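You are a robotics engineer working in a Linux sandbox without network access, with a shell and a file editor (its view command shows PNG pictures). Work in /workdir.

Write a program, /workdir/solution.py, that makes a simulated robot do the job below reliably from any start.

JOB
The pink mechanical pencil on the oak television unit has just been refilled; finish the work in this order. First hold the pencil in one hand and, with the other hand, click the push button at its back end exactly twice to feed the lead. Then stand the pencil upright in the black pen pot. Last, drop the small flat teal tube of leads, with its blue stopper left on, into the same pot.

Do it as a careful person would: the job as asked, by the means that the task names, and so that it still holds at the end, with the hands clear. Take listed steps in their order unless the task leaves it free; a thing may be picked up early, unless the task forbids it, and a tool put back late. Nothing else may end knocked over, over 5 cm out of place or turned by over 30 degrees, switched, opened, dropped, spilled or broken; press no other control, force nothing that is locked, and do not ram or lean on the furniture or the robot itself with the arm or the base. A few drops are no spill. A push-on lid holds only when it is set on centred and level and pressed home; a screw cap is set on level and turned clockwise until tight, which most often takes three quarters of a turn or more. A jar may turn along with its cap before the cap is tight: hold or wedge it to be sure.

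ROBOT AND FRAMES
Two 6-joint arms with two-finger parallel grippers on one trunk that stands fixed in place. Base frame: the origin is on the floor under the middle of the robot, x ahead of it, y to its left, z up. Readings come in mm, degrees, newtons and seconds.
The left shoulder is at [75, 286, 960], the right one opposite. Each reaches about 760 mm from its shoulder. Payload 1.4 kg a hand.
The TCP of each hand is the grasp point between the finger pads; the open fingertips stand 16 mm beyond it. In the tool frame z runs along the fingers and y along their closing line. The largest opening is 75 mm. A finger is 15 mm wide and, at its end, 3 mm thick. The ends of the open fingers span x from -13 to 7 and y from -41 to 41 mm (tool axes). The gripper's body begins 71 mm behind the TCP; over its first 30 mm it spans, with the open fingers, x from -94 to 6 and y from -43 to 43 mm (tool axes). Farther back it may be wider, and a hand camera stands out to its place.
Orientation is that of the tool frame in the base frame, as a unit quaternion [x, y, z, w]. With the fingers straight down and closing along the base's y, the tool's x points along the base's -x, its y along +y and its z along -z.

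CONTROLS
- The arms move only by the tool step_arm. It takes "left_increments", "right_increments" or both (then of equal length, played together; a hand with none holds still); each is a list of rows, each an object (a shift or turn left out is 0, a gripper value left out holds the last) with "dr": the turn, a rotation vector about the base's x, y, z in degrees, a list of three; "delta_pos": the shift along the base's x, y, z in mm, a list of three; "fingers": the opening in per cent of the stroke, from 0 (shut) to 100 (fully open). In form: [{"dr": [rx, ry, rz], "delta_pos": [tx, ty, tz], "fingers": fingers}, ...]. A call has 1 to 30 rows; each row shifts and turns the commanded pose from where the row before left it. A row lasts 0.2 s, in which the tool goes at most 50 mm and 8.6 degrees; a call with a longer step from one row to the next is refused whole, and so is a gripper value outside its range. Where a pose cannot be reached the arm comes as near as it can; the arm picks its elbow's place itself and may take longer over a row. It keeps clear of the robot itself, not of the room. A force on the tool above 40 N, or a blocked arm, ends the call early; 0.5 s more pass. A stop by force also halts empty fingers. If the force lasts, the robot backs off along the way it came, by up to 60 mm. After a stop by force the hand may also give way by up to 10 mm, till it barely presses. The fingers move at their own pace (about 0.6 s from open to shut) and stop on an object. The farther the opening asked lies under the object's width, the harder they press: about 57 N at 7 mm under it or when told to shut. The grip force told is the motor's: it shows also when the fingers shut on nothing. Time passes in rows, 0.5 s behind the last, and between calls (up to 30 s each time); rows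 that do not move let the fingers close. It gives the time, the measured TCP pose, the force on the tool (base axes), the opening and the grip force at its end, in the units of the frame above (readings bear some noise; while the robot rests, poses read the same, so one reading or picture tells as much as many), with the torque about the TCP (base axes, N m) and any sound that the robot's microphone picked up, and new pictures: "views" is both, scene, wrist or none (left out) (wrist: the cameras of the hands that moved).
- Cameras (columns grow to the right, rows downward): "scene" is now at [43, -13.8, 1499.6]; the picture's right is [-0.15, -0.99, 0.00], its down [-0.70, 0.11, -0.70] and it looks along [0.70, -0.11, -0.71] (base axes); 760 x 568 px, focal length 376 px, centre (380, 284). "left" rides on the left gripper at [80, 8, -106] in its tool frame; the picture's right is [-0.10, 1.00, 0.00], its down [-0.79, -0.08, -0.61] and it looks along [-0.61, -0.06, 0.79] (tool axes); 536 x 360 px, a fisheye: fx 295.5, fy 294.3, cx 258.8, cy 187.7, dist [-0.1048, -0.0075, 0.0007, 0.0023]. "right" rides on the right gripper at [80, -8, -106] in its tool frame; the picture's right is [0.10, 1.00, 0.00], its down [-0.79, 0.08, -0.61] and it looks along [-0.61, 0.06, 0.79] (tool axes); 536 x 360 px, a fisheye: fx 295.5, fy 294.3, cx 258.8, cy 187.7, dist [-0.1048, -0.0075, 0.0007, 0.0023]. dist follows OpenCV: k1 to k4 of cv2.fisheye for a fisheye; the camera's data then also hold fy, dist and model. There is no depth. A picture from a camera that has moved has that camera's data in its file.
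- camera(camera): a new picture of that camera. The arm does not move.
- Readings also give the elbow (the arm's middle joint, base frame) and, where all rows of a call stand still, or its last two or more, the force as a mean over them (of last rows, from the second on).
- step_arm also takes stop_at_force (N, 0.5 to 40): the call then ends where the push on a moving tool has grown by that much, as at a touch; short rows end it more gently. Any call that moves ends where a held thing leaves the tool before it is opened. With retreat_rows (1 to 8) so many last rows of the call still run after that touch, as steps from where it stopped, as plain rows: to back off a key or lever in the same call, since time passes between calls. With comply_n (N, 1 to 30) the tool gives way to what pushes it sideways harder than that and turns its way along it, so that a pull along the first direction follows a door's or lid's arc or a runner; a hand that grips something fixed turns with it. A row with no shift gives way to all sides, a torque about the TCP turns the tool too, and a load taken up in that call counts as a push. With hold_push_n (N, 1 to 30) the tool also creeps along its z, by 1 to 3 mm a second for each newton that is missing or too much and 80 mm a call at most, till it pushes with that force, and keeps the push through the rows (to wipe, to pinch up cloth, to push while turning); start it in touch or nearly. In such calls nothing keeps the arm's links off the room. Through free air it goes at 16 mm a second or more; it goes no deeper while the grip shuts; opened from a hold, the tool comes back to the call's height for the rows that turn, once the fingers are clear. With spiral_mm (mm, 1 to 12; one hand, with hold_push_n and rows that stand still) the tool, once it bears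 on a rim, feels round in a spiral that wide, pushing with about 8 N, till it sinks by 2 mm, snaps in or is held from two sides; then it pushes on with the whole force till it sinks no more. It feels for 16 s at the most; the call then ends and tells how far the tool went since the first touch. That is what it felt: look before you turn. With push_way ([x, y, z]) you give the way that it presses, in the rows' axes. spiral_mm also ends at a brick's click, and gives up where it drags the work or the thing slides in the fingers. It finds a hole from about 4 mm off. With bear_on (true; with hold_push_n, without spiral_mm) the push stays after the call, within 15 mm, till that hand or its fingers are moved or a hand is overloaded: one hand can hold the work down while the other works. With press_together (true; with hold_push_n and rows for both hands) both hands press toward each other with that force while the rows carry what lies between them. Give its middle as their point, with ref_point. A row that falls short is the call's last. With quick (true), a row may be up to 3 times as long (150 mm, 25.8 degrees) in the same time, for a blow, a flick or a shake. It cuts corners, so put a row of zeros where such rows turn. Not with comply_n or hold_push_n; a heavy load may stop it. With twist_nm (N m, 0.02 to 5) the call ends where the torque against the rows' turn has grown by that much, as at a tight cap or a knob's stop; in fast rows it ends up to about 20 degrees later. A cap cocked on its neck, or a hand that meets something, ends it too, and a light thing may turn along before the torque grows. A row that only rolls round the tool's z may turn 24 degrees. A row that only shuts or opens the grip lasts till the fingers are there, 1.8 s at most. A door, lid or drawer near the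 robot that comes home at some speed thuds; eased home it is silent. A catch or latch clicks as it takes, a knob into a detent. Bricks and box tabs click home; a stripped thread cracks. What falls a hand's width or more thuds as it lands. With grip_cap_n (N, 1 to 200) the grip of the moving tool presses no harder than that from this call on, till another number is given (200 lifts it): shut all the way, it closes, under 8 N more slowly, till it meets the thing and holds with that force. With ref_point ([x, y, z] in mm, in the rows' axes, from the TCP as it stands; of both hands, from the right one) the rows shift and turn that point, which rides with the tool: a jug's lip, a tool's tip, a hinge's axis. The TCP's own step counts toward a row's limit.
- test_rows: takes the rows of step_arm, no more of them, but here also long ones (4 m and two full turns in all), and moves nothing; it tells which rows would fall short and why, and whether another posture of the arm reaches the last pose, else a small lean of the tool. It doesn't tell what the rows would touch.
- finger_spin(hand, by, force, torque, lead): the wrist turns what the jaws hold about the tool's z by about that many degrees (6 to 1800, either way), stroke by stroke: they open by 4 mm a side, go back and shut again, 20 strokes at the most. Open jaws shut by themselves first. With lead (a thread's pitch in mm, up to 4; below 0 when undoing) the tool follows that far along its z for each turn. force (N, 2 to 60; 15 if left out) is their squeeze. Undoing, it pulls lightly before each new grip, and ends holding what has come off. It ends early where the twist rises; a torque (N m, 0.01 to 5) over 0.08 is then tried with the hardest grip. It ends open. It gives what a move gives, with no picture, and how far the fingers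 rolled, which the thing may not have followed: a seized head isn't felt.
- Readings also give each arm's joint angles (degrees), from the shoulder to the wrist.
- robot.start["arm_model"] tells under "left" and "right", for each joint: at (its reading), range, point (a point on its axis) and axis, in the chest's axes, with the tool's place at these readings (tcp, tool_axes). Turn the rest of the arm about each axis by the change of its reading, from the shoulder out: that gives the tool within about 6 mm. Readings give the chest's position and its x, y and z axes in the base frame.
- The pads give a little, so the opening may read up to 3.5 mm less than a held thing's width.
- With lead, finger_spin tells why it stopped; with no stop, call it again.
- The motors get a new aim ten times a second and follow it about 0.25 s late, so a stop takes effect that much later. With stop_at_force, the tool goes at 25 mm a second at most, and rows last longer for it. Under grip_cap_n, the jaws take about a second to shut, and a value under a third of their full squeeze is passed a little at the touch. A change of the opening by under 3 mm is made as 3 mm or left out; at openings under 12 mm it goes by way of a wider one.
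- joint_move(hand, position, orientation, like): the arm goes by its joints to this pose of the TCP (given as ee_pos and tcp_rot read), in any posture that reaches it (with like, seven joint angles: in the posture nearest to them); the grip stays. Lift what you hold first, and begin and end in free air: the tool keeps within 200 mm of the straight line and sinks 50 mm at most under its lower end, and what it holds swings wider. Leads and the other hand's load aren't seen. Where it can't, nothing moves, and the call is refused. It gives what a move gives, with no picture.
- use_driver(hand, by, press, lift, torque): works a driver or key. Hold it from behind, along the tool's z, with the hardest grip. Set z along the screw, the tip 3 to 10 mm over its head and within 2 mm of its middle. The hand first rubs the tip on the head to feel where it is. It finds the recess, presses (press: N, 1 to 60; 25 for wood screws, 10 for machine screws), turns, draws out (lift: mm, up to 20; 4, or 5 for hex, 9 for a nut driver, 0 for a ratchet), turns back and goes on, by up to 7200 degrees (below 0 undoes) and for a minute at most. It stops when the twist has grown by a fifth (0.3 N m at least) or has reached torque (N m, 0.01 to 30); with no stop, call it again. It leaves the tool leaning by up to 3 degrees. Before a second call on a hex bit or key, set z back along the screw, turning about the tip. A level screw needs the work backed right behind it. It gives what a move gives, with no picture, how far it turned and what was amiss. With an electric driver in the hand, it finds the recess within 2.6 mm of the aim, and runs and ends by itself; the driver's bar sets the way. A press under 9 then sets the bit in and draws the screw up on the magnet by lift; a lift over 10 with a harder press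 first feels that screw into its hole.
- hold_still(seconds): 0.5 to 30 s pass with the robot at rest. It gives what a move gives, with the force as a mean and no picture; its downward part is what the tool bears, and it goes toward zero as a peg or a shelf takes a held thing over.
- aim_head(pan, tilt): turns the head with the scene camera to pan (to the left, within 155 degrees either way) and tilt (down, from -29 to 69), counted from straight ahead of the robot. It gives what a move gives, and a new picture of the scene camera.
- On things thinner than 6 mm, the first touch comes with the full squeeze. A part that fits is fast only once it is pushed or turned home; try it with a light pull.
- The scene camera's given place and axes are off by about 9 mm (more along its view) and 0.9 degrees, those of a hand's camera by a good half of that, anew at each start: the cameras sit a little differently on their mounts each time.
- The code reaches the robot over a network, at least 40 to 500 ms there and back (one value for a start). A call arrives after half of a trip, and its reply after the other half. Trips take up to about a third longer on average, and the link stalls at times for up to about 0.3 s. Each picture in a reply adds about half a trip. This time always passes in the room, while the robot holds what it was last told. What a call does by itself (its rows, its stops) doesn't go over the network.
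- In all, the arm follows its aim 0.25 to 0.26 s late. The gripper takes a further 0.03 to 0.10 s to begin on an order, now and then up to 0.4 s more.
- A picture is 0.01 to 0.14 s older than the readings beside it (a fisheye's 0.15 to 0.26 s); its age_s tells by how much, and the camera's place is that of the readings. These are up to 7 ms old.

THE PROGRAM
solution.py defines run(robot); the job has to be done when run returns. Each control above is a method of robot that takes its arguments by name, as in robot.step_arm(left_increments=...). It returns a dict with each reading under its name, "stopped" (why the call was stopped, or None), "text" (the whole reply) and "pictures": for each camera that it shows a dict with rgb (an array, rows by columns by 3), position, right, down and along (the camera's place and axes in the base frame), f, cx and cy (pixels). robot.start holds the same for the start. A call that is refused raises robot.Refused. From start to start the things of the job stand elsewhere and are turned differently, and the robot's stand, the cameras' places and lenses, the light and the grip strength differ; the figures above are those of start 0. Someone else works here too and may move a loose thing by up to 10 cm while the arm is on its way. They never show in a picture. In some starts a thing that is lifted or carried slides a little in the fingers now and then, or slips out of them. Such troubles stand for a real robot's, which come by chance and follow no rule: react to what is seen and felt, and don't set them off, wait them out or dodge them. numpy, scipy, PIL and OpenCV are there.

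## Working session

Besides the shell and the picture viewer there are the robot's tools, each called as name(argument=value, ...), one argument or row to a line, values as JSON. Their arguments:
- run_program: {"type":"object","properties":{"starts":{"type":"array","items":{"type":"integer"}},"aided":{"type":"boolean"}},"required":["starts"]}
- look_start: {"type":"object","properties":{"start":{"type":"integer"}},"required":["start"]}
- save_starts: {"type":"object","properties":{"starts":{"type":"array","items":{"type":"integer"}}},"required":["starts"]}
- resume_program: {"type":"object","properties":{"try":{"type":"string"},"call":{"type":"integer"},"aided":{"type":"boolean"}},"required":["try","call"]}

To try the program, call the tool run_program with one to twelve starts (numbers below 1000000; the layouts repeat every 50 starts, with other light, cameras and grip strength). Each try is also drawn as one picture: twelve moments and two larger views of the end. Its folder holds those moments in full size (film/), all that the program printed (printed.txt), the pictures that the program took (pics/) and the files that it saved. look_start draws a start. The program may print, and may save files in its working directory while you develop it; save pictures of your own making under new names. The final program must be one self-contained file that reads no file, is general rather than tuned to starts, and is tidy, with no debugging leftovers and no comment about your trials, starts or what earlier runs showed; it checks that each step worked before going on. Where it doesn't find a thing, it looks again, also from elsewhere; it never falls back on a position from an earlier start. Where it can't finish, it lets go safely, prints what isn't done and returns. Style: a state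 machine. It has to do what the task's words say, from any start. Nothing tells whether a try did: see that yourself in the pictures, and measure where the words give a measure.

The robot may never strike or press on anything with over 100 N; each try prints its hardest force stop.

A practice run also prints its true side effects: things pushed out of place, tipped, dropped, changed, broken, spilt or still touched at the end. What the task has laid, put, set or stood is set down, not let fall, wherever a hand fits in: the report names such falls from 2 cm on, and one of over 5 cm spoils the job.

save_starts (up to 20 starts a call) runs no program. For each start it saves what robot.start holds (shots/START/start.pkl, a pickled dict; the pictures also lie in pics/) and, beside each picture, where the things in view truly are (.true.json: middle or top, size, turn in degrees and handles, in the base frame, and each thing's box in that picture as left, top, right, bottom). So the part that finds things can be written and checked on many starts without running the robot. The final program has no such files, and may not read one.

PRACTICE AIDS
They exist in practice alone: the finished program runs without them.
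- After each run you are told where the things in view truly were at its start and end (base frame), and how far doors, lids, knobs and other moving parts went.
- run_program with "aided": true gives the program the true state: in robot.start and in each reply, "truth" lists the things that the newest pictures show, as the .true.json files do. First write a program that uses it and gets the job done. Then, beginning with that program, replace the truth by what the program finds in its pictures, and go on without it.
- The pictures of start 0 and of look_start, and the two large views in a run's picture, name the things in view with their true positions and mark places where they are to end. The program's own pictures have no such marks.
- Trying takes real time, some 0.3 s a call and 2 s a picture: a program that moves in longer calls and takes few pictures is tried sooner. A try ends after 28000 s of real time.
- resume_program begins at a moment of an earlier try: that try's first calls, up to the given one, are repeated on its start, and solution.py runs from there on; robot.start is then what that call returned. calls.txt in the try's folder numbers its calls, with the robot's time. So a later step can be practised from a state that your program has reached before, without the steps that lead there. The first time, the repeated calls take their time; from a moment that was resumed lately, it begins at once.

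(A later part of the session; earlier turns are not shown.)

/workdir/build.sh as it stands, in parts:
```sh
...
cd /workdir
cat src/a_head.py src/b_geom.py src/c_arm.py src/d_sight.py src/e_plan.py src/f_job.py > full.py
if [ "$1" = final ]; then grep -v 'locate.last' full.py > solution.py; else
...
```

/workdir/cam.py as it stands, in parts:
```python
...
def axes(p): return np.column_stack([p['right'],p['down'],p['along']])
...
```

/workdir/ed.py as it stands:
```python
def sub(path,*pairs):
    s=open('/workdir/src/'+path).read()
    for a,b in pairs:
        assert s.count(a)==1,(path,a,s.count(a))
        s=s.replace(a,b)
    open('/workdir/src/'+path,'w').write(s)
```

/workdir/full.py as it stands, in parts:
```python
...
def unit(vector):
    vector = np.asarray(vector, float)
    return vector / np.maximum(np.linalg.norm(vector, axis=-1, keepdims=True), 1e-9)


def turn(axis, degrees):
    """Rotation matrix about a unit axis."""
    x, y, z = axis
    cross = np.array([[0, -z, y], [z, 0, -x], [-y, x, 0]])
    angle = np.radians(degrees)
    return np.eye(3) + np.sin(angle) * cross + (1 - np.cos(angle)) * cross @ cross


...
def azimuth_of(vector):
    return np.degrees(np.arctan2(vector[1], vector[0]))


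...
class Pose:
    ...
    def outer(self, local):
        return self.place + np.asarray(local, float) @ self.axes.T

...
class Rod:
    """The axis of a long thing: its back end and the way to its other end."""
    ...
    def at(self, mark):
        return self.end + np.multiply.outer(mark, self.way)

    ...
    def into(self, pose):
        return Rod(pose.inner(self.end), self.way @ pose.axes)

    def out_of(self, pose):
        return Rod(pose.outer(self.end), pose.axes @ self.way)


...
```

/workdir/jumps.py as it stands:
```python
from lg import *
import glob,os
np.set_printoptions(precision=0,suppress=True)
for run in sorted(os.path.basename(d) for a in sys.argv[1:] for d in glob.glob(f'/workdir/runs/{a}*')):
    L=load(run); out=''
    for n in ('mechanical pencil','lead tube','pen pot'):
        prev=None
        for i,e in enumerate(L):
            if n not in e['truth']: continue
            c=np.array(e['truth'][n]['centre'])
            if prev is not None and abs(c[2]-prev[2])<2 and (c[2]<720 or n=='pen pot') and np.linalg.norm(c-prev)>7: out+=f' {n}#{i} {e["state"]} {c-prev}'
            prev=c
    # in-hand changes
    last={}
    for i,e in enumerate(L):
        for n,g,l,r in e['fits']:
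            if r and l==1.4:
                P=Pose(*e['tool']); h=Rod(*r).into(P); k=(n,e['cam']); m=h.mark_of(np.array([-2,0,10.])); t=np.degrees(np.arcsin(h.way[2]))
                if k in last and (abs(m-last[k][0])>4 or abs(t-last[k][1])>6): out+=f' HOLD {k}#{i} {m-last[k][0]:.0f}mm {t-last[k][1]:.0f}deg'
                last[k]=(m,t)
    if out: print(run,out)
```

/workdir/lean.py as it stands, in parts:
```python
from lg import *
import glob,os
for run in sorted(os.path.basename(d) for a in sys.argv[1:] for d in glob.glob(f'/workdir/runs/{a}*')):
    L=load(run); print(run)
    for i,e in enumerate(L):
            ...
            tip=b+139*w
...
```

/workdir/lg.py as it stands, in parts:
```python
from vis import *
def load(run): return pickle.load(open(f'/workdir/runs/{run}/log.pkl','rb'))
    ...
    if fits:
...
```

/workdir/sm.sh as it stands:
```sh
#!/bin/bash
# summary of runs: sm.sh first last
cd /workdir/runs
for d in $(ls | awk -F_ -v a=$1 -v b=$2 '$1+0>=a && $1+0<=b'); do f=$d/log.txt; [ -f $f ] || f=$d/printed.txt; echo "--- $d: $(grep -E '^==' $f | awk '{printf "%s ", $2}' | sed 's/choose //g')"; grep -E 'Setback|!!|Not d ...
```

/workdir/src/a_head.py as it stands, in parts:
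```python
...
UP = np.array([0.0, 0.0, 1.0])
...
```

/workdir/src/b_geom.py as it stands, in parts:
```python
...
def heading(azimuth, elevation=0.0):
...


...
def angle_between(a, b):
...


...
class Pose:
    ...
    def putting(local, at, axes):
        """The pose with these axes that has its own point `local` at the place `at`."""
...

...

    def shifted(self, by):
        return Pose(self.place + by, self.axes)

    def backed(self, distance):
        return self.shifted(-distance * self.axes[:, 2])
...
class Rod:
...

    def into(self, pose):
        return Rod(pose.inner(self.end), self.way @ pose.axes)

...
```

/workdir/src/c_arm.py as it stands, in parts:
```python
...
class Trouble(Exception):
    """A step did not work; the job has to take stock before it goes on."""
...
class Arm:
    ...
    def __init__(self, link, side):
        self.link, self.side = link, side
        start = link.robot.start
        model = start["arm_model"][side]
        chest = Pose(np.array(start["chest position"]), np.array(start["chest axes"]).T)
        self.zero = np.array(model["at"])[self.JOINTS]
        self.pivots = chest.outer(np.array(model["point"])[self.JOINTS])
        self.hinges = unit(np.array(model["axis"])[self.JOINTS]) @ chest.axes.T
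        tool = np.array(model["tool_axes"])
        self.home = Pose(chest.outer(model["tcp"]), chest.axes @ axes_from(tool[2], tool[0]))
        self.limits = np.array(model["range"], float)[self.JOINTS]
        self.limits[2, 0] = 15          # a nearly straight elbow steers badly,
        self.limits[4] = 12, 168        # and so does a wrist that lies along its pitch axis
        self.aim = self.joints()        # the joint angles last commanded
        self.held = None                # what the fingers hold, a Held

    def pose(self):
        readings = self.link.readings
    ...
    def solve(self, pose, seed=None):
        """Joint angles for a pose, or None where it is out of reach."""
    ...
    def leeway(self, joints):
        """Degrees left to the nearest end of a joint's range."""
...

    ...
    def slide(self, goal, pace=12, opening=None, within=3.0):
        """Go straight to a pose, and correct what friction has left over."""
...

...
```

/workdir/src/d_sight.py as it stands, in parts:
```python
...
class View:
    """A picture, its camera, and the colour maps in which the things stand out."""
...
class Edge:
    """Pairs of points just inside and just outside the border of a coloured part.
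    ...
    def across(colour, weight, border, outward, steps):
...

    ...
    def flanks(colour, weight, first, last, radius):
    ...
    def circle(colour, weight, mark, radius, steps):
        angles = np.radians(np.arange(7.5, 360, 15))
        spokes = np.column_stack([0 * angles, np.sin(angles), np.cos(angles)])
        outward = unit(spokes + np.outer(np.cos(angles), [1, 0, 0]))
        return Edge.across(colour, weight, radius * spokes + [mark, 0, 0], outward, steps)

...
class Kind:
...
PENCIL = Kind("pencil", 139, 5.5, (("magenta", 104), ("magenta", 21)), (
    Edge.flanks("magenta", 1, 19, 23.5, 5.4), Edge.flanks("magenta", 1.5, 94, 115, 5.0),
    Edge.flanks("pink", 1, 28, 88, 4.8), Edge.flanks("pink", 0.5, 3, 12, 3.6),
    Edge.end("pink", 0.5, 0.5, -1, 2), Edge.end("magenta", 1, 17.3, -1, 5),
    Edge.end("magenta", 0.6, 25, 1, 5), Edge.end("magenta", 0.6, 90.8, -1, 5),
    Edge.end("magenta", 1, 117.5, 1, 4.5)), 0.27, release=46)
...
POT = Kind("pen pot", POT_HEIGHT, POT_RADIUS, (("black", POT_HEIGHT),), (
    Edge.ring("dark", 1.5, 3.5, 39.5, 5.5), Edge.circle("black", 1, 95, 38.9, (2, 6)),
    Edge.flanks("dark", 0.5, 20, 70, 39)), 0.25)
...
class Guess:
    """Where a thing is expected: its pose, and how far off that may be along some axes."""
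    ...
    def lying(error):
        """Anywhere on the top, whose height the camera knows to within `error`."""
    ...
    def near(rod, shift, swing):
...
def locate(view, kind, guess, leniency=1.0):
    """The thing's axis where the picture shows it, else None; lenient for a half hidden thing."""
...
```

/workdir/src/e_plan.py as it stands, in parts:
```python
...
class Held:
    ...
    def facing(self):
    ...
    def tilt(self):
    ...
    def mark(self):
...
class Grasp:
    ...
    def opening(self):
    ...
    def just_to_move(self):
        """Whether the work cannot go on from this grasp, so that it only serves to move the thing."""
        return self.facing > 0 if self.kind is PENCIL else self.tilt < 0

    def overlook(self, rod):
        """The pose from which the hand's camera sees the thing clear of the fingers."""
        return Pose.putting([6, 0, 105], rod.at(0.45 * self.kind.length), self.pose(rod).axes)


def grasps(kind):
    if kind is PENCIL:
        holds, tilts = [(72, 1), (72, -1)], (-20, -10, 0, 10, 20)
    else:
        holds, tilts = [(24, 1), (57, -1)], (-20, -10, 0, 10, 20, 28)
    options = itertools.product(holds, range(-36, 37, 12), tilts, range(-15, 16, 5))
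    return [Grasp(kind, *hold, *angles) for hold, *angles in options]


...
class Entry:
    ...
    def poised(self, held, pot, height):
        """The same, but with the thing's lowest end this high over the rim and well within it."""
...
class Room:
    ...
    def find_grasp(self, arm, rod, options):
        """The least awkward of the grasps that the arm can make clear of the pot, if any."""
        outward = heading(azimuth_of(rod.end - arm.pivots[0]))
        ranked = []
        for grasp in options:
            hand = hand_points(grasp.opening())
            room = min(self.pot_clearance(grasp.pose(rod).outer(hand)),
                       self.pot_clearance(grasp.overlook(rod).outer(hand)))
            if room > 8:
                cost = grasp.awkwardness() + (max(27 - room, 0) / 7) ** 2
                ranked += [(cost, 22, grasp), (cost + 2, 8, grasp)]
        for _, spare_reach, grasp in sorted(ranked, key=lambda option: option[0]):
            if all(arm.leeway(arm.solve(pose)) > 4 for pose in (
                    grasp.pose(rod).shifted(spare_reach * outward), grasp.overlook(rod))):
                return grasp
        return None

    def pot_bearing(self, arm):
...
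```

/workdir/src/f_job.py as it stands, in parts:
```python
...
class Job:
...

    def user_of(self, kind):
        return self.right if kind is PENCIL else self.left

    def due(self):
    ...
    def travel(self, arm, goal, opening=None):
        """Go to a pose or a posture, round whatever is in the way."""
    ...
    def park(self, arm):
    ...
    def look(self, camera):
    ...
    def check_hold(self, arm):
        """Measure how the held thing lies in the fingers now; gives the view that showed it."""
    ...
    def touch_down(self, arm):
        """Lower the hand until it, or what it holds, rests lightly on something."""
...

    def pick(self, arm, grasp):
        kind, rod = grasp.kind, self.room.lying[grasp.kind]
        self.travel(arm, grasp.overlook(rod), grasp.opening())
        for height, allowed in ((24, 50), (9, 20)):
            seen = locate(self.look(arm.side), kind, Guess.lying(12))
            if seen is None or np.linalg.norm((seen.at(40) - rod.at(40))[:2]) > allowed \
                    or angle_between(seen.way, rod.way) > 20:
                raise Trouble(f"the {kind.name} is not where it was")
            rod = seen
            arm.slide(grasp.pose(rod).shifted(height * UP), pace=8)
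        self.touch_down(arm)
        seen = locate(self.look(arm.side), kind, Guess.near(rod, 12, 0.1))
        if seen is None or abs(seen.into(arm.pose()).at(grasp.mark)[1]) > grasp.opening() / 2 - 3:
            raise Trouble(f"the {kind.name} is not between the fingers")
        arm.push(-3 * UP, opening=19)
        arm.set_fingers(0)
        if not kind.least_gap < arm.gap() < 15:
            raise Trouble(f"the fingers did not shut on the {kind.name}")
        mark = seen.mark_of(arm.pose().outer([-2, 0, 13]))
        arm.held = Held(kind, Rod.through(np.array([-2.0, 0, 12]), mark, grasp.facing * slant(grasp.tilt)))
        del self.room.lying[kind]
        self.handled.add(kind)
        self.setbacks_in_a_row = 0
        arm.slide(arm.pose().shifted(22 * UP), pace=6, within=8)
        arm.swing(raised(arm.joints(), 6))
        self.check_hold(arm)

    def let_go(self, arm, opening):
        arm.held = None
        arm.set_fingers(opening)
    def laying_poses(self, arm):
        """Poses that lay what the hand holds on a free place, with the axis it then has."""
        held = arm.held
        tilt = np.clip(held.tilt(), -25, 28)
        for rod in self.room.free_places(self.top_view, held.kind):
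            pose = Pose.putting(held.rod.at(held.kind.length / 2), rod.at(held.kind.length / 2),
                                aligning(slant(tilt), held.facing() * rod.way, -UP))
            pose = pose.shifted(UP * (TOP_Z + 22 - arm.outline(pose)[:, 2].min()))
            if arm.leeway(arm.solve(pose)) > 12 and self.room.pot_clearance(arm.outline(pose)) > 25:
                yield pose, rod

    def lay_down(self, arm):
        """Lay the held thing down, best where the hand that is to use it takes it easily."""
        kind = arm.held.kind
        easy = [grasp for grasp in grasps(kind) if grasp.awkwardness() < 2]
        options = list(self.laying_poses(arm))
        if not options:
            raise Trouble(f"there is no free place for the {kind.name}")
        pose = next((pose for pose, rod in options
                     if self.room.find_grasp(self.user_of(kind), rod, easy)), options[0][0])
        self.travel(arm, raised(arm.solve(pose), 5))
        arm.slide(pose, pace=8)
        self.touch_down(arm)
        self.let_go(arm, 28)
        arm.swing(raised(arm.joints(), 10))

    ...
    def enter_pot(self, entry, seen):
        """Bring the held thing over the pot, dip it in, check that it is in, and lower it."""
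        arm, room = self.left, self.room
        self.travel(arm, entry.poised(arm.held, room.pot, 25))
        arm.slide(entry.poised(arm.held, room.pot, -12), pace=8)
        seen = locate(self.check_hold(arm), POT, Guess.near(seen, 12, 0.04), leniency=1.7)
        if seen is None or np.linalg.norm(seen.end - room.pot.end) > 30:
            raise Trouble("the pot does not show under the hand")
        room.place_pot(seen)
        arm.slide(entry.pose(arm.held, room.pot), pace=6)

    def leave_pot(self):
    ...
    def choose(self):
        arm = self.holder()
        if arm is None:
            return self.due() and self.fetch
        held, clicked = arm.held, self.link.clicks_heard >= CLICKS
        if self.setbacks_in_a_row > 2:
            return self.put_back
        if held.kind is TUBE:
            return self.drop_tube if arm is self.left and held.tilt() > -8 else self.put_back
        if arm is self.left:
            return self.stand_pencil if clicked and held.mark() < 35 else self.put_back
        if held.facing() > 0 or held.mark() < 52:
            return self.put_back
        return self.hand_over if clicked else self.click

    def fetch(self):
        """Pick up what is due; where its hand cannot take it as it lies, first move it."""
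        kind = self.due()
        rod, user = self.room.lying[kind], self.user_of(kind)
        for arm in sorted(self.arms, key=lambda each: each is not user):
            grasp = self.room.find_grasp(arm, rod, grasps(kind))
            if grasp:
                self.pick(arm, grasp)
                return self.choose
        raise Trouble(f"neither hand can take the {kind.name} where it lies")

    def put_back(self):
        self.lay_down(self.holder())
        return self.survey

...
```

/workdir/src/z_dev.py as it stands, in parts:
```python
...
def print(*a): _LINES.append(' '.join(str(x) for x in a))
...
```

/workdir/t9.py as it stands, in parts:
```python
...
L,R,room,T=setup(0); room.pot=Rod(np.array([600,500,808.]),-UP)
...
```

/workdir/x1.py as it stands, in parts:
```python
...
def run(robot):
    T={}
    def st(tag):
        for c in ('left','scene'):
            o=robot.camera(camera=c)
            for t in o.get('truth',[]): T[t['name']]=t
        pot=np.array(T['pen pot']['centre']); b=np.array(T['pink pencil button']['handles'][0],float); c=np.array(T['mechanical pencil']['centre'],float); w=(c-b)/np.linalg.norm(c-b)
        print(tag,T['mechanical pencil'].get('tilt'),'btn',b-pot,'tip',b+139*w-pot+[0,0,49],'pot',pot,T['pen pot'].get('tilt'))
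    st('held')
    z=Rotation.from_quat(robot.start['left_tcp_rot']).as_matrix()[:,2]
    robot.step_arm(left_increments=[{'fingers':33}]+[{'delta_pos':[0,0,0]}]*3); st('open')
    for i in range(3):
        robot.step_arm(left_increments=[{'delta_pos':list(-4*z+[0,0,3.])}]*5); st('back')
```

View /workdir/v/a.png

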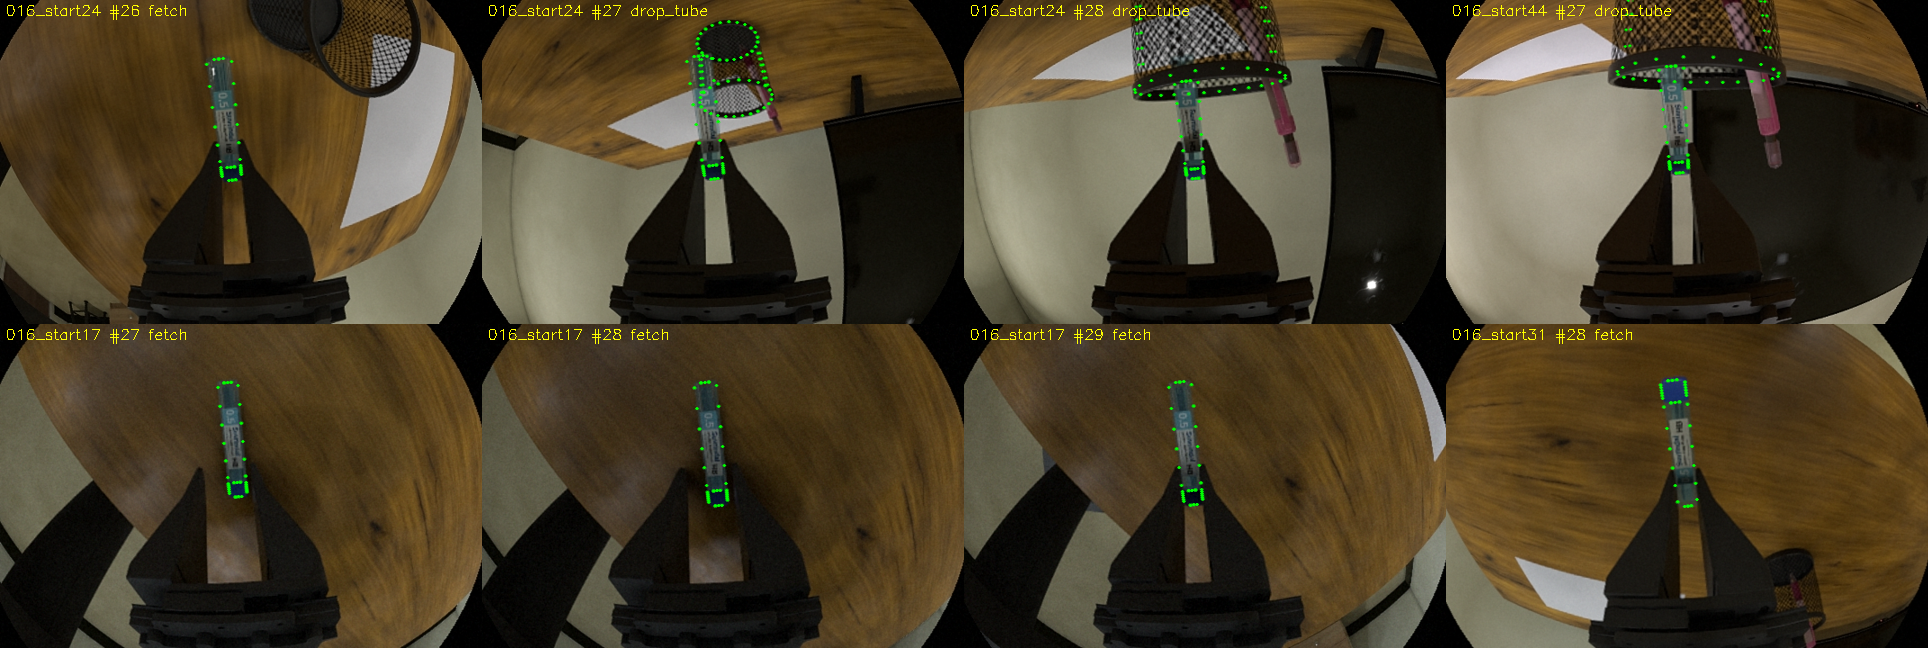

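```bash
cd /workdir; cat > t10.py <<'P'
from lg import *
import glob,os
np.set_printoptions(precision=1,suppress=True)
D=[]
for run in sorted(os.path.basename(d) for a in ('012','013','016') for d in glob.glob(f'/workdir/runs/{a}*')):
    L=load(run); prev=None
    for i,e in enumerate(L):
        if e['state'] in('stand_pencil','drop_tube'):
            F={n:(g,l,r) for n,g,l,r in e['fits']}; T=e['truth']; P=Pose(*e['tool']); n='pencil' if e['state']=='stand_pencil' else 'tube of leads'
            if 'pen pot' not in F: continue
            dip=F['pen pot'][1]>1.5
            if not dip:
                prev=Rod(*F[n][2]).into(P); lookpot=F['pen pot'][2]
            if lookpot is None: continue
            held=prev.out_of(P); err=held.at(78)-T['mechanical pencil']['centre'] if n=='pencil' else held.at(39.5)-T['lead tube']['centre']
            g=F['pen pot'][0]
            D.append((run,i,n,dip,View(e['pic']),Guess(Rod(g[0],g[1]),g[2],g[3],g[4]),np.array(T['pen pot']['centre'])+49*UP+err,turn(UP,azimuth_of(P.axes[:,2])),lookpot[0]))
def circle(colour,weight,mark,radius,steps,k):
    angles=np.radians(np.arange(7.5,360,15)); spokes=np.column_stack([0*angles,np.sin(angles),np.cos(angles)])
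    return Edge.across(colour,weight,radius*spokes+[mark,0,0],unit(spokes+np.outer(np.cos(angles),[k,0,0])),steps)
def ring(weight,r,w,k):
    return Edge('dark',weight,circle('dark',1,3.5,r,(0,0),k).inside,circle('dark',1,3.5,r,(-w,w),k).outside)
def ev(name,edges):
    K=Kind('pen pot',98,40,POT.beacons,edges,0.01); R={}
    for run,i,n,dip,v,g,t,A,lp in D:
        r=locate(v,K,g); R.setdefault((n[:4],dip),[]).append([*((r.end-t)@A),locate.last[0].max()*100])
    print(name)
    for k,a in R.items(): a=np.array(a); print('  ',k,len(a),'mean',a.mean(0),'sd',a.std(0),'max',np.abs(a[:,:3]).max(0),'min',a[:,3].min().round())
for n in ('pencil','tube of leads'):
    a=np.array([(lp-t)@A for run,i,m,dip,v,g,t,A,lp in D if dip and m==n]); print('lookout estimate at dip',n,a.mean(0),a.std(0),np.abs(a).max(0))
base=Edge.circle("black",1,95,38.9,(2,6))
ev('now',POT.edges)
ev('k2',(ring(1.5,39.5,6,2),base,Edge.flanks("dark",0.5,20,70,39)))
ev('k2 flanks',(ring(1.5,39.5,6,2),base,Edge.flanks("dark",0.8,12,70,39)))
P
python3 t10.py
```

```text
lookout estimate at dip pencil [-2.6 -1.3 -1.4] [3.  2.4 4.4] [ 8.8  7.2 13. ]
lookout estimate at dip tube of leads [ 4.9 -0.9 -1.9] [8.4 2.9 3.2] [22.7  7.7  6.1]
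now
   ('penc', False) 19 mean [-0.5 -1.3 -0.8 55.1] sd [1.6 2.2 5.5 4.2] max [ 3.1  7.3 13.7] min 46.0
   ('penc', True) 19 mean [-1.1  1.  -0.3 25.5] sd [2.4 1.7 1.3 3.4] max [5.1 3.9 3.9] min 21.0
   ('tube', False) 23 mean [ 5.1 -1.5 -1.9 55.8] sd [5.3 1.7 4.8 3.6] max [14.6  5.5  8.7] min 47.0
   ('tube', True) 22 mean [ 8.1  0.4 -0.7 29.7] sd [ 6.6  2.3  2.8 10.7] max [23.8  7.2  8.4] min 10.0
k2
   ('penc', False) 19 mean [-0.8 -1.3 -0.7 55.5] sd [1.5 2.3 5.5 4. ] max [ 3.   7.6 13.2] min 46.0
   ('penc', True) 19 mean [-1.3  1.  -0.1 25.6] sd [2.1 1.6 1.4 3.6] max [4.8 4.  3.3] min 21.0
   ('tube', False) 23 mean [ 4.8 -1.5 -1.5 56.3] sd [5.4 1.8 4.9 3.4] max [14.8  5.9  8.7] min 48.0
   ('tube', True) 22 mean [ 7.9  0.7 -1.4 31.8] sd [ 6.6  2.1  2.8 10.2] max [19.7  5.   6.5] min 13.0
k2 flanks
   ('penc', False) 19 mean [19.7  8.6 -0.4 51.7] sd [91.2 41.8  5.5  7.3] max [406.7 185.8  12.9] min 25.0
   ('penc', True) 19 mean [-2.9  1.   0.9 23. ] sd [3.3 1.6 1.5 3.3] max [13.   4.   3.8] min 18.0
   ('tube', False) 23 mean [ 3.9 -1.5 -1.3 54.2] sd [5.5 1.7 4.8 3.4] max [14.5  5.7  7.9] min 46.0
   ('tube', True) 22 mean [ 6.3  0.9 -0.6 30.5] sd [5.3 2.  2.4 8.8] max [18.3  4.8  4.6] min 13.0
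```

```bash
cd /workdir; python3 - <<'P'
from ed import sub
sub('c_arm.py',('self.limits[2, 0] = 15          #','self.limits[2, 0] = 9           #'))
sub('d_sight.py',('np.outer(np.cos(angles), [1, 0, 0]))','np.outer(np.cos(angles), [2, 0, 0]))'),('3.5, 39.5, 5.5)','3.5, 39.5, 6)'))
sub('e_plan.py',
('''        return self.facing > 0 if self.kind is PENCIL else self.tilt < 0
''','''        return self.facing > 0 or abs(self.tilt) > 20 if self.kind is PENCIL else self.tilt < 0
'''),
('''    if kind is PENCIL:
        holds, tilts = [(72, 1), (72, -1)], (-20, -10, 0, 10, 20)
    else:
        holds, tilts = [(24, 1), (57, -1)], (-20, -10, 0, 10, 20, 28)
    options = itertools.product(holds, range(-36, 37, 12), tilts, range(-15, 16, 5))
''','''    holds = [(72, 1), (72, -1)] if kind is PENCIL else [(24, 1), (57, -1)]
    options = itertools.product(holds, range(-48, 49, 12), (-34, -20, -10, 0, 10, 20, 34),
                                range(-15, 16, 5))
'''),
('''        return Pose.putting([6, 0, 105], rod.at(0.45 * self.kind.length), self.pose(rod).axes)
''','''        return Pose.putting([6, 0, 105], rod.at(0.45 * self.kind.length), self.pose(rod).axes)

    def within_reach(self, arm, rod, spare):
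        outward = heading(azimuth_of(rod.end - arm.pivots[0]))
        return all(arm.leeway(arm.solve(pose)) > 9
                   for pose in (self.pose(rod).shifted(spare * outward), self.overlook(rod)))
'''),
('''        outward = heading(azimuth_of(rod.end - arm.pivots[0]))
        ranked = []
        for grasp in options:''','''        ranked = []
        for grasp in options:'''),
('''        for _, spare_reach, grasp in sorted(ranked, key=lambda option: option[0]):
            if all(arm.leeway(arm.solve(pose)) > 4 for pose in (
                    grasp.pose(rod).shifted(spare_reach * outward), grasp.overlook(rod))):
                return grasp
        return None
''','''        return next((grasp for _, spare, grasp in sorted(ranked, key=lambda option: option[0])
                     if grasp.within_reach(arm, rod.shifted(arm.offset), spare)), None)
'''),
)
sub('b_geom.py',('''    def into(self, pose):''','''    def shifted(self, by):
        return Rod(self.end + by, self.way)

    def into(self, pose):'''))
sub('c_arm.py',('''        self.held = None                # what the fingers hold, a Held
''','''        self.held = None                # what the fingers hold, a Held
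        self.offset = np.zeros(3)       # from where the survey saw a thing to where this hand did
'''))
s=open('src/f_job.py').read()
a=s.index('    def pick('); b=s.index('        self.touch_down(arm)\n        seen = locate(self.look(arm.side), kind, Guess.near')
s=s[:a]+'''    def spot(self, arm, kind):
        """Where the hand's own camera sees the thing that it is about to take."""
        surveyed = self.room.lying[kind]
        seen = locate(self.look(arm.side), kind, Guess.lying(12))
        offset = seen and (seen.at(40) - surveyed.at(40)) * [1, 1, 0]
        if seen is None or np.linalg.norm(offset) > 55 or angle_between(seen.way, surveyed.way) > 20:
            raise Trouble(f"the {kind.name} is not where it was")
        arm.offset = offset
        return seen

    def pick(self, arm, grasp, rod):
        kind = grasp.kind
        arm.slide(grasp.pose(rod).shifted(24 * UP), pace=8)
        rod = self.spot(arm, kind)
        arm.slide(grasp.pose(rod).shifted(9 * UP), pace=8)
'''+s[b:]
a=s.index('        rod, user = self.room.lying[kind], self.user_of(kind)'); b=s.index('    def put_back')
s=s[:a]+'''        rod = self.room.lying[kind]
        for arm, other in itertools.permutations(self.hands_for(kind)):
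            grasp = self.room.find_grasp(arm, rod, grasps(kind))
            if grasp:
                self.park(other)
                self.travel(arm, grasp.overlook(rod.shifted(arm.offset)), grasp.opening())
                rod = self.spot(arm, kind)
                if not grasp.within_reach(arm, rod, 0):
                    return self.fetch
                self.pick(arm, grasp, rod)
                return self.choose
        raise Trouble(f"neither hand can take the {kind.name} where it lies")

'''+s[b:]
open('src/f_job.py','w').write(s)
sub('f_job.py',
('''    def user_of(self, kind):
        return self.right if kind is PENCIL else self.left
''','''    def hands_for(self, kind):
        """Both arms, first the one that is to work with this thing."""
        return (self.right, self.left) if kind is PENCIL else (self.left, self.right)
'''),
('self.room.find_grasp(self.user_of(kind), rod, easy)','self.room.find_grasp(self.hands_for(kind)[0], rod, easy)'),
('np.clip(held.tilt(), -25, 28)','np.clip(held.tilt(), -36, 36)'),
('if held.facing() > 0 or held.mark() < 52:','if held.facing() > 0 or held.mark() < 52 or abs(held.tilt()) > 27:'),
('''        arm.slide(entry.poised(arm.held, room.pot, -12), pace=8)
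        seen = locate(self.check_hold(arm), POT, Guess.near(seen, 12, 0.04), leniency=1.7)
''','''        self.check_hold(arm)
        arm.slide(entry.poised(arm.held, room.pot, -12), pace=8)
        seen = locate(self.look("left"), POT, Guess.near(seen, 12, 0.04), leniency=2)
'''),
('''        arm.slide(entry.pose(arm.held, room.pot), pace=6)
''','''        goal = entry.pose(arm.held, room.pot)
        if arm.held.kind is PENCIL:     # its clip must get past the rim first
            arm.slide(goal.shifted(8 * unit(entry.way * [1, 1, 0])), pace=6, within=6)
        arm.slide(goal, pace=6)
'''),
)
P
./build.sh; cat > end.py <<'P'
P
python3 t9.py 2>&1 | grep ' 0 '
```

```text
1236 full.py
pencil R 0 [(-260, (700, -1, -36, -34, 15)), (-160, (680, -1, -24, -34, 15)), (-60, (660, -1, -24, -34, 15)), (40, (600, -1, -24, -34, 10))]
pencil L 0 [(-60, (600, 1, 24, -34, -15)), (40, (640, 1, 24, -34, -15))]
tube L 0 [(-80, (560, -1, -12, 10, 15)), (14, (620, -1, 0, 20, 15)), (114, (660, -1, 12, 34, 15)), (214, (700, 1, 48, -34, -15))]
tube R 0 [(-80, (660, -1, -24, -34, 15)), (14, (600, -1, -24, -34, 10))]
```

run_program(
  starts=[40,6,133,104,119,137],
  aided=true,
)

```text
start 40: the program ran to its end; ended at 282 s after 128 calls; force stops 0; side effects: none; picture: runs/017_start40/film.png
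truly, at the start (base frame, mm): mechanical pencil middle [550.0, -111.0, 716.0], turned 0.0 degrees; pen pot middle [703.0, 214.0, 759.0], turned 170.0 degrees; lead tube middle [550.0, 64.0, 713.0], turned 0.0 degrees; lead tube cap middle [550.0, 30.0, 713.0], turned 0.0 degrees
truly, at the end (base frame, mm): mechanical pencil middle [705.0, 215.0, 763.0], turned -135.0 degrees; pen pot middle [703.0, 214.0, 759.0], turned 170.0 degrees; lead tube middle [718.0, 203.0, 751.0], turned -143.0 degrees; pen middle [450.0, 800.0, 715.0], turned -90.0 degrees; pen middle [550.0, 800.0, 715.0], turned -90.0 degrees; pencil cap middle [665.0, 226.0, 823.0], turned -135.0 degrees; top grey drawer middle [521.0, 690.0, 549.0], slid to 0.0 (shut 0.0, open 400.0); lead tube cap middle [704.0, 192.0, 722.0], turned -143.0 degrees
truly, parts that move: top grey drawer slides from 0 (shut) to 400 (open) mm: 0 at the start, 0 to 0 on the way, 0 at the end; pink pencil button slides from 0 (shut) to 3 (open) mm: -0 at the start, -0 to 3 on the way, -0 at the end; wood door turns from 0 (shut) to 100 (open) degrees: 0 at the start, 0 to 0 on the way, 0 at the end
The job is done.
END t 281.6 clicks 2

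start 6: the program ran to its end; ended at 287 s after 136 calls; force stops 0; side effects: none; picture: runs/017_start6/film.png
truly, at the start (base frame, mm): mechanical pencil middle [550.0, -111.0, 716.0], turned 0.0 degrees; pen pot middle [637.0, 151.0, 759.0], turned -175.0 degrees; lead tube middle [550.0, 64.0, 713.0], turned 0.0 degrees
truly, at the end (base frame, mm): mechanical pencil middle [646.0, 174.0, 773.0], turned 143.0 degrees; pink pencil button middle [655.0, 185.0, 840.0], slid to -0.0 (shut 0.0, open 3.0); pen pot middle [637.0, 151.0, 759.0], turned -175.0 degrees; lead tube middle [648.0, 153.0, 748.0], turned 78.0 degrees; pen middle [450.0, 800.0, 715.0], turned -90.0 degrees; pen middle [550.0, 800.0, 715.0], turned -90.0 degrees; top grey drawer middle [521.0, 690.0, 549.0], slid to 0.0 (shut 0.0, open 400.0); lead tube cap middle [663.0, 161.0, 778.0], turned 78.0 degrees
truly, parts that move: top grey drawer slides from 0 (shut) to 400 (open) mm: 0 at the start, 0 to 0 on the way, 0 at the end; pink pencil button slides from 0 (shut) to 3 (open) mm: -0 at the start, -0 to 3 on the way, -0 at the end; wood door turns from 0 (shut) to 100 (open) degrees: 0 at the start, 0 to 0 on the way, 0 at the end
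The job is done.
END t 287.2 clicks 2

start 133: the program ran to its end; ended at 243 s after 117 calls; force stops 0; side effects: none; picture: runs/017_start133/film.png
truly, at the start (base frame, mm): mechanical pencil middle [550.0, -111.0, 716.0], turned 0.0 degrees; pen pot middle [659.0, 100.0, 759.0], turned -116.0 degrees; lead tube middle [550.0, 64.0, 713.0], turned 0.0 degrees
truly, at the end (base frame, mm): mechanical pencil middle [657.0, 125.0, 774.0], turned -162.0 degrees; pink pencil button middle [656.0, 137.0, 841.0], slid to -0.0 (shut 0.0, open 3.0); pen pot middle [660.0, 100.0, 759.0], turned -117.0 degrees; lead tube middle [661.0, 99.0, 733.0], turned -101.0 degrees; pen middle [450.0, 800.0, 715.0], turned -90.0 degrees; pen middle [550.0, 800.0, 715.0], turned -90.0 degrees; top grey drawer middle [521.0, 690.0, 549.0], slid to 0.0 (shut 0.0, open 400.0)
truly, parts that move: top grey drawer slides from 0 (shut) to 400 (open) mm: 0 at the start, 0 to 0 on the way, 0 at the end; pink pencil button slides from 0 (shut) to 3 (open) mm: -0 at the start, -0 to 3 on the way, -0 at the end; wood door turns from 0 (shut) to 100 (open) degrees: 0 at the start, 0 to 0 on the way, 0 at the end
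The job is done.
END t 243.2 clicks 2

start 104: the program ran to its end; ended at 301 s after 124 calls; force stops 0; side effects: none; picture: runs/017_start104/film.png
truly, at the start (base frame, mm): mechanical pencil middle [550.0, -61.0, 716.0], turned 0.0 degrees; pen pot middle [682.0, 286.0, 759.0], turned 52.0 degrees; lead tube middle [550.0, 114.0, 713.0], turned 0.0 degrees
truly, at the end (base frame, mm): mechanical pencil middle [688.0, 310.0, 773.0], turned 137.0 degrees; pink pencil button middle [692.0, 322.0, 840.0], slid to -0.0 (shut 0.0, open 3.0); pen pot middle [682.0, 286.0, 759.0], turned 52.0 degrees; lead tube middle [684.0, 281.0, 739.0], turned -120.0 degrees; lead tube cap middle [655.0, 279.0, 722.0], turned -120.0 degrees; top grey drawer middle [521.0, 740.0, 549.0], slid to 0.0 (shut 0.0, open 400.0); pen middle [550.0, 850.0, 715.0], turned -90.0 degrees
truly, parts that move: top grey drawer slides from 0 (shut) to 400 (open) mm: 0 at the start, 0 to 0 on the way, 0 at the end; pink pencil button slides from 0 (shut) to 3 (open) mm: -0 at the start, -0 to 3 on the way, -0 at the end; wood door turns from 0 (shut) to 100 (open) degrees: 0 at the start, 0 to 0 on the way, 0 at the end
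The job is done.
END t 300.8 clicks 2

start 119: the program ran to its end; ended at 361 s after 187 calls; force stops 0; side effects: none; picture: runs/017_start119/film.png
truly, at the start (base frame, mm): mechanical pencil middle [550.0, -61.0, 716.0], turned 0.0 degrees; pen pot middle [645.0, 209.0, 759.0], turned 137.0 degrees; lead tube middle [550.0, 114.0, 713.0], turned 0.0 degrees
truly, at the end (base frame, mm): mechanical pencil middle [649.0, 233.0, 774.0], turned 175.0 degrees; pink pencil button middle [651.0, 246.0, 840.0], slid to -0.0 (shut 0.0, open 3.0); pen pot middle [645.0, 209.0, 759.0], turned 137.0 degrees; lead tube middle [664.0, 205.0, 749.0], turned 86.0 degrees; lead tube cap middle [676.0, 205.0, 781.0], turned 86.0 degrees; pen middle [550.0, 850.0, 715.0], turned -90.0 degrees; top grey drawer middle [521.0, 740.0, 549.0], slid to 0.0 (shut 0.0, open 400.0)
truly, parts that move: top grey drawer slides from 0 (shut) to 400 (open) mm: 0 at the start, 0 to 0 on the way, 0 at the end; pink pencil button slides from 0 (shut) to 3 (open) mm: -0 at the start, -0 to 3 on the way, -0 at the end; wood door turns from 0 (shut) to 100 (open) degrees: 0 at the start, 0 to 0 on the way, 0 at the end
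The job is done.
END t 361.0 clicks 2

start 137: the program ran to its end; ended at 342 s after 152 calls; force stops 0; side effects: none; picture: runs/017_start137/film.png
truly, at the start (base frame, mm): mechanical pencil middle [450.0, -61.0, 716.0], turned 0.0 degrees; pen pot middle [477.0, 275.0, 759.0], turned 41.0 degrees; lead tube middle [450.0, 114.0, 713.0], turned 0.0 degrees; lead tube cap middle [450.0, 80.0, 713.0], turned 0.0 degrees
truly, at the end (base frame, mm): mechanical pencil middle [486.0, 297.0, 774.0], turned -178.0 degrees; pink pencil button middle [488.0, 310.0, 840.0], slid to -0.0 (shut 0.0, open 3.0); pen pot middle [485.0, 273.0, 759.0], turned 40.0 degrees; lead tube middle [483.0, 274.0, 732.0], turned 120.0 degrees; top grey drawer middle [421.0, 740.0, 549.0], slid to 0.0 (shut 0.0, open 400.0)
truly, parts that move: top grey drawer slides from 0 (shut) to 400 (open) mm: 0 at the start, 0 to 0 on the way, 0 at the end; pink pencil button slides from 0 (shut) to 3 (open) mm: -0 at the start, -0 to 3 on the way, -0 at the end; wood door turns from 0 (shut) to 100 (open) degrees: 0 at the start, 0 to 0 on the way, 0 at the end
Setback: the pencil is not where it was.
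Setback: the pencil is not where it was.
Setback: the pencil is not where it was.
The job is done.
END t 341.4 clicks 2
```

```bash
cd /workdir; ./sm.sh 17 17 | cut -c1-330 | grep -v TRUTH; grep -E 'see#|Setback' runs/017_start137/log.txt | head -12 | cut -c1-170; python3 lean.py 017_start40 017_start137; for s in 40 137; do awk '/== stand_pencil/,/== check_pot/' runs/017_start$s/log.txt | cut -c1-150 | grep -v swing; done; python3 jumps.py 017
```

```text
--- 017_start104: survey fetch click hand_over stand_pencil check_pot survey fetch drop_tube check_pot finish 
   !! right hand out of reach, approached as far as the arm can: row 4 (row 4: the arm would meet the other arm; short by 10.0 mm and 1.0 degrees)
   !! left hand out of reach, approached as far as the arm can: row 4 (row 4: the arm would meet the other arm; short by 1.0 mm and 3.0 degrees)
END t 300.8 clicks 2
--- 017_start119: survey fetch click hand_over stand_pencil check_pot survey fetch fetch fetch fetch fetch fetch fetch fetch fetch fetch fetch fetch fetch fetch fetch fetch fetch fetch fetch fetch fetch fetch fetch fetch fetch fetch fetch fetch fetch fetch fetch fetch drop_tube check_pot finish 
END t 361.0 clicks 2
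--- 017_start133: survey fetch click hand_over stand_pencil check_pot survey fetch drop_tube check_pot finish 
END t 243.2 clicks 2
--- 017_start137: survey fetch recover survey fetch recover survey fetch recover survey fetch click hand_over stand_pencil check_pot survey fetch drop_tube check_pot finish 
Setback: the pencil is not where it was.
Setback: the pencil is not where it was.
Setback: the pencil is not where it was.
END t 341.4 clicks 2
--- 017_start40: survey fetch fetch click hand_over stand_pencil check_pot survey fetch drop_tube check_pot finish 
END t 281.6 clicks 2
--- 017_start6: survey fetch click hand_over stand_pencil check_pot survey fetch put_back survey fetch drop_tube check_pot finish 
   !! right hand out of reach, approached as far as the arm can: row 13 (row 13: the arm would meet the other arm; short by 1.0 mm and 4.0 degrees)
END t 287.2 clicks 2
    see#0 scene pen pot [42 42 12  9] end [474.6 290.1 806. ] way [   1    1 -100] err [-1.9 15.4 -2. ]
    see#0 scene pencil [25 22 22 15] NONE
    see#0 scene tube of leads [37 15 15 15] end [448.   90.4 713.5] way [  1 100   0] err [-1.6 15.8  0.4]
    see#1 left pencil [31 31 30 30] end [457.2  44.5 706.1] way [   0 -100   -1] tool [-125.   -20.4  242.3] [-48 -87   9]
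    see#2 right pencil [59 41 40 37] end [ 455.4 -139.   719.1] way [ -9 100  -2] tool [-112.   -27.7   93.5] [99 12  2]
Setback: the pencil is not where it was.
    see#3 scene pen pot [42 12 11 10] end [474.4 289.9 806.2] way [   1    1 -100] err [-2.  15.3 -1.8]
    see#3 scene pencil [25 20 15 14] NONE
    see#3 scene tube of leads [36 15 15 15] end [447.9  90.2 713.6] way [  0 100   0] err [-1.9 15.7  0.6]
    see#4 left pencil [31 31 31 31] end [457.9  44.8 706.2] way [  -1 -100   -1] tool [-120.6  -23.3  243.7] [-49 -87   9]
    see#5 right pencil [59 59 41 40] end [ 455.  -139.1  718.9] way [ -8 100  -2] tool [-112.7  -27.8   92.7] [99 12  3]
Setback: the pencil is not where it was.
017_start137
   27 stand_pencil tilt 10 btn [  0.  32. 213.] tip [ -2.   9. 125.] pot [477. 275.] 0
   28 stand_pencil tilt 10 btn [  4.  32. 175.] tip [-3.  9. 87.] pot [477. 275.] 0
   29 check_pot tilt 11 btn [ 4. 40. 92.] tip [-1. 12.  5.] pot [485. 273.] 0
   35 drop_tube tilt 11 btn [ 4. 40. 92.] tip [-1. 12.  5.] pot [485. 273.] 0
   36 drop_tube tilt 11 btn [ 4. 40. 92.] tip [-1. 12.  5.] pot [485. 273.] 0
   37 drop_tube tilt 11 btn [ 4. 40. 92.] tip [-1. 12.  5.] pot [485. 273.] 0
   38 check_pot tilt 11 btn [ 4. 40. 92.] tip [-1. 12.  5.] pot [485. 273.] 0
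017_start40
   19 stand_pencil tilt 11 btn [ -9.  34. 207.] tip [ -0.  11. 119.] pot [703. 214.] 0
   20 stand_pencil tilt 10 btn [ -8.  34. 173.] tip [-3. 13. 85.] pot [703. 214.] 0
   21 check_pot tilt 35 btn [-42.  13.  70.] tip [ 34. -10.   5.] pot [703. 214.] 0
   27 drop_tube tilt 35 btn [-42.  13.  70.] tip [ 34. -10.   5.] pot [703. 214.] 0
   28 drop_tube tilt 35 btn [-42.  13.  70.] tip [ 34. -10.   5.] pot [703. 214.] 0
   29 drop_tube tilt 35 btn [-42.  13.  70.] tip [ 34. -10.   5.] pot [703. 214.] 0
   30 check_pot tilt 35 btn [-42.  13.  70.] tip [34. -8.  5.] pot [703. 214.] 0
== stand_pencil t=144.7 clicks 2
    see#17 left pencil [80 80 54 54] end [574.8 212.4 917.1] way [-15   2 -99] err [12.  -8.3  4. ] tool [-17.5  -5.9  -8.3] [69 -1 72]
    see#17 left pen pot [48 48 48 34] end [725.5 205.2 807.1] way [   5    1 -100] err [24.9 -8.5 -0.8] tool [-76.5  10.9 168.1] [54  1 84]
    see#18 left pencil [80 80 80 80] end [623.7 212.8 917.6] way [-15   2 -99] err [11.9 -6.8  4.5] tool [-17.9  -6.6  -8.3] [70 -1 72]
    see#18 left pen pot [55 55 28 19] end [713.5 207.4 814.1] way [   2   -2 -100] err [11.4 -7.5  6.1] tool [-30.8   0.2 128.1] [56 -2 83]
  find_entry -> {'mark': 139, 'offset': array([ -4.7,  11.6, -88. ]), 'way': array([ 0.1, -0.2, -1. ]), 'fingers': array([ 1. , -0.1,  0. ])}
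    see#19 left pencil [79 79 79 79] end [702.6 242.8 974. ] way [  9 -17 -98] err [11.  -5.4  9.5] tool [-16.2  -5.6  -9.8] [68 -1 73]
  slide left at [700.7 243.2 920.2] trail [-1.1 -1.2 -9.2] gap 8.7 q [ 2 58 43 31 80  1]
    see#20 left pen pot [27 27 27  3] end [714.3 205.5 817.1] way [  -2   -2 -100] err [10.3 -9.6  9.1] tool [ 66.8 -20.9  85.7] [75 11 65]
  slide left at [701.1 237.  849.3] trail [ -2.5  -2.5 -11.5] gap 8.7 q [ 3 60 55 17 81  2]
  slide left at [699.9 242.9 848.2] trail [1.9 1.3 9.3] gap 8.7 q [ 2 59 57 15 80  1]
  push left at [700.7 242.9 848.8] trail [1.1 1.3 4.7] gap 8.7 q [ 2 59 57 15 80  1]
  push left at [702.5 242.8 850. ] trail [-0.7  1.4 -0.5] gap 8.7 q [ 2 59 57 14 80  1]
  push left at [703.5 242.8 849. ] trail [-1.7  1.4 -3.5] gap 8.7 q [ 2 59 58 13 80  1]
  push left at [703.7 243.  847.2] trail [-1.9  1.2 -5.7] gap 8.7 q [ 2 59 58 13 80  1]
  push left at [704.2 243.3 846.1] trail [-2.4  0.9 -8.6] gap 8.7 q [ 2 60 58 12 80  1]
  push left at [705.1 243.2 845.5] trail [ -3.3   1.  -12. ] gap 8.7 q [ 2 60 58 12 80  1]
  set_fingers left at [705.1 243.7 845.3] trail [ -3.3   0.5 -11.8] gap 45.8 q [ 2 60 58 12 80  1]
  slide left at [679.4 250.4 884.5] trail [-2.9  1.7  5.3] gap 45.8 q [ 2 50 68 13 80  1]
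  slide left at [635.5 262.7 931.6] trail [-3.8  0.8  2.8] gap 45.8 q [ 1 36 80 14 79  0]
== check_pot t=195.8 clicks 2
== stand_pencil t=235.6 clicks 2
    see#26 left pencil [81 81 81 53] end [372.7 290.5 916.9] way [-17   0 -99] err [ 1.5 -0.4  2. ] tool [-20.7  -0.8  -8.2] [70  0 71]
    see#26 left pen pot [60 60 60 16] end [477.1 273.1 813.4] way [   4   -2 -100] err [ 1.8 -2.8  5.4] tool [-47.  -15.1 136.7] [54 -1 84]
  find_entry -> {'mark': 139, 'offset': array([  0.8,  12.5, -88. ]), 'way': array([-0. , -0.2, -1. ]), 'fingers': array([ 1. , -0.1,  0. ])}
    see#27 left pencil [81 81 81 81] end [474.4 307.5 975.2] way [  2 -18 -98] err [ 0.2 -0.3  4.4] tool [-18.1  -0.6 -11.6] [68  0 73]
  slide left at [472.5 305.7 916.2] trail [-0.3  1.7 -4.6] gap 8.8 q [ -6   8 119  11  76  -1]
    see#28 left pen pot [26 26 26  6] end [478.8 275.8 811.5] way [   1   -3 -100] err [ 2.5 -0.5  3.5] tool [ 67.3 -10.3  85.2] [66 15 74]
  slide left at [472.8 300.8 839.5] trail [-0.6 -0.  -5.7] gap 8.8 q [ -6  17 128  -7  76   0]
  slide left at [472.8 308.7 839.8] trail [ 3.   1.6 -2.5] gap 8.8 q [ -7  17 128  -6  75  -1]
  push left at [472.5 308.9 835.7] trail [ 3.3  1.4 -2.4] gap 8.8 q [ -7  18 127  -6  75  -1]
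  push left at [474.1 309.6 834.4] trail [ 1.7  0.7 -5.1] gap 8.8 q [ -7  19 128  -7  75  -1]
  push left at [476.3 309.1 834.2] trail [-0.6  1.2 -8.9] gap 8.8 q [ -7  19 128  -8  75  -1]
  push left at [479.5 309.1 833.7] trail [ -3.8   1.2 -12.4] gap 8.8 q [ -7  19 128  -9  75  -1]
  set_fingers left at [479.8 308.9 834.2] trail [ -4.1   1.4 -12.9] gap 45.8 q [ -7  19 127  -9  75  -1]
  slide left at [453.7 314.2 879.2] trail [-0.3  1.2  1.2] gap 45.8 q [ -9   8 129   1  74  -3]
  slide left at [412.4 325.1 935.3] trail [2.  0.8 2.6] gap 45.8 q [-12  -6 129  16  71  -5]
== check_pot t=272.3 clicks 2
017_start137  pen pot#29 check_pot [ 8. -2.  0.]
017_start6  HOLD ('tube of leads', 'left')#29 3mm 23deg
```

```bash
cd /workdir; for s in 104 6; do grep -B3 -A2 'meet the other' runs/017_start$s/log.txt | cut -c1-140; done; grep -B6 '195.8' runs/017_start40/calls.txt; sed -i "s/'fingers':33/'fingers':61/; s/st('open')/st('open'); robot.hold_still(seconds=2); st('wait')/" x1.py; cp x1.py solution.py
```

```text
== hand_over t=114.8 clicks 2
  swing right at [ 488.5  -41.  1025.8] trail [-3.2 -0.8  2. ] gap 8.5 q [ 19  13 106   0  62  40]
  swing right at [ 489.5  -29.6 1032.6] trail [-0.2  0.1 -1.9] gap 8.5 q [25 21 79 44 83 89]
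   !! right hand out of reach, approached as far as the arm can: row 4 (row 4: the arm would meet the other arm; short by 10.0 mm and 1.0 de
  swing right at [493.6 -28.2 993.9] trail [  1.7  -2.  -11.7] gap 8.5 q [25 26 78 45 84 89]
    see#12 right pencil [41 41 41 39] end [ 455.8   20.8 1013.9] way [ 61 -68 -41] err [-0.9 -0.5 -1.8] tool [ 62.7   0.1 -17.2] [-92  -1  3
   !! left hand out of reach, approached as far as the arm can: row 4 (row 4: the arm would meet the other arm; short by 1.0 mm and 3.0 degr
  swing left at [369.8   7.8 901.4] trail [-2.7 -1.2  3.1] gap 36.0 q [ 37  11 120   8  63 -42]
    see#13 left pencil [35 35 35 35] end [ 444.     8.3 1034.5] way [ 61 -69 -38] err [-12.3 -13.6  21.5] tool [-90.9  95.5 -76.5] [-17  47 
  slide left at [374.6 -16.4 883.1] trail [-1.5  2.3  3.9] gap 0.0 q [ 39  19 114  10  64 -40] btn -0.0 heard 2
== hand_over t=81.9 clicks 2
  swing right at [492.2 -44.7 974.5] trail [-2.5 -0.3  2.8] gap 8.2 q [ 19  20 103   5  61  38]
   !! right hand out of reach, approached as far as the arm can: row 13 (row 13: the arm would meet the other arm; short by 1.0 mm and 4.0 d
  swing right at [497.  -31.5 981.7] trail [-0.3  3.4 -5.3] gap 8.2 q [23 27 81 39 77 78]
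  swing right at [486.9 -39.3 872.8] trail [-1.1  1.9 -5.2] gap 8.2 q [23 40 79 45 80 87]
81 184.0 s step_arm
82 185.4 s step_arm
83 186.8 s step_arm
84 188.2 s step_arm
85 190.0 s step_arm
86 193.0 s step_arm
87 195.8 s step_arm
```

resume_program(
  try="017_start40",
  call=84,
  aided=true,
)

```text
start 40: the program ran to its end; ended at 204 s after 17 calls; force stops 0; side effects: none; picture: runs/018_start40/film.png
truly, at the start (base frame, mm): mechanical pencil middle [550.0, -111.0, 716.0], turned 0.0 degrees; pen pot middle [703.0, 214.0, 759.0], turned 170.0 degrees; lead tube middle [550.0, 64.0, 713.0], turned 0.0 degrees; lead tube cap middle [550.0, 30.0, 713.0], turned 0.0 degrees
truly, at the end (base frame, mm): mechanical pencil middle [706.0, 218.0, 764.0], turned -162.0 degrees; pink pencil button middle [675.0, 238.0, 821.0], slid to -0.0 (shut 0.0, open 3.0); pen pot middle [703.0, 214.0, 759.0], turned 170.0 degrees; lead tube middle [550.0, 64.0, 713.0], turned 0.0 degrees; pencil cap middle [673.0, 239.0, 824.0], turned -162.0 degrees; lead tube cap middle [550.0, 30.0, 713.0], turned 0.0 degrees; paper sheet middle [829.0, -55.0, 710.0], its own corners [[721.0, 91.0, 710.0], [728.0, -206.0, 710.0], [938.0, -200.0, 710.0], [931.0, 97.0, 710.0]], 100% lying open
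truly, parts that move: top grey drawer slides from 0 (shut) to 400 (open) mm: 0 at the start, 0 to 0 on the way, 0 at the end; wood door turns from 0 (shut) to 100 (open) degrees: 0 at the start, 0 to 0 on the way, 0 at the end; pink pencil button slides from 0 (shut) to 3 (open) mm: -0 at the start, -0 to -0 on the way, -0 at the end
held 11 btn [-5. 32. 98.] tip [ 7.  9. 10.] pot [703. 214. 759.] 0
open 34 btn [-34.  27.  71.] tip [ 31. -13.   4.] pot [703. 214. 759.] 0
wait 34 btn [-34.  27.  71.] tip [ 31. -13.   4.] pot [703. 214. 759.] 0
back 34 btn [-34.  27.  71.] tip [ 31. -13.   4.] pot [703. 214. 759.] 0
back 34 btn [-34.  27.  71.] tip [ 31. -13.   4.] pot [703. 214. 759.] 0
back 34 btn [-34.  27.  71.] tip [ 31. -13.   4.] pot [703. 214. 759.] 0
```

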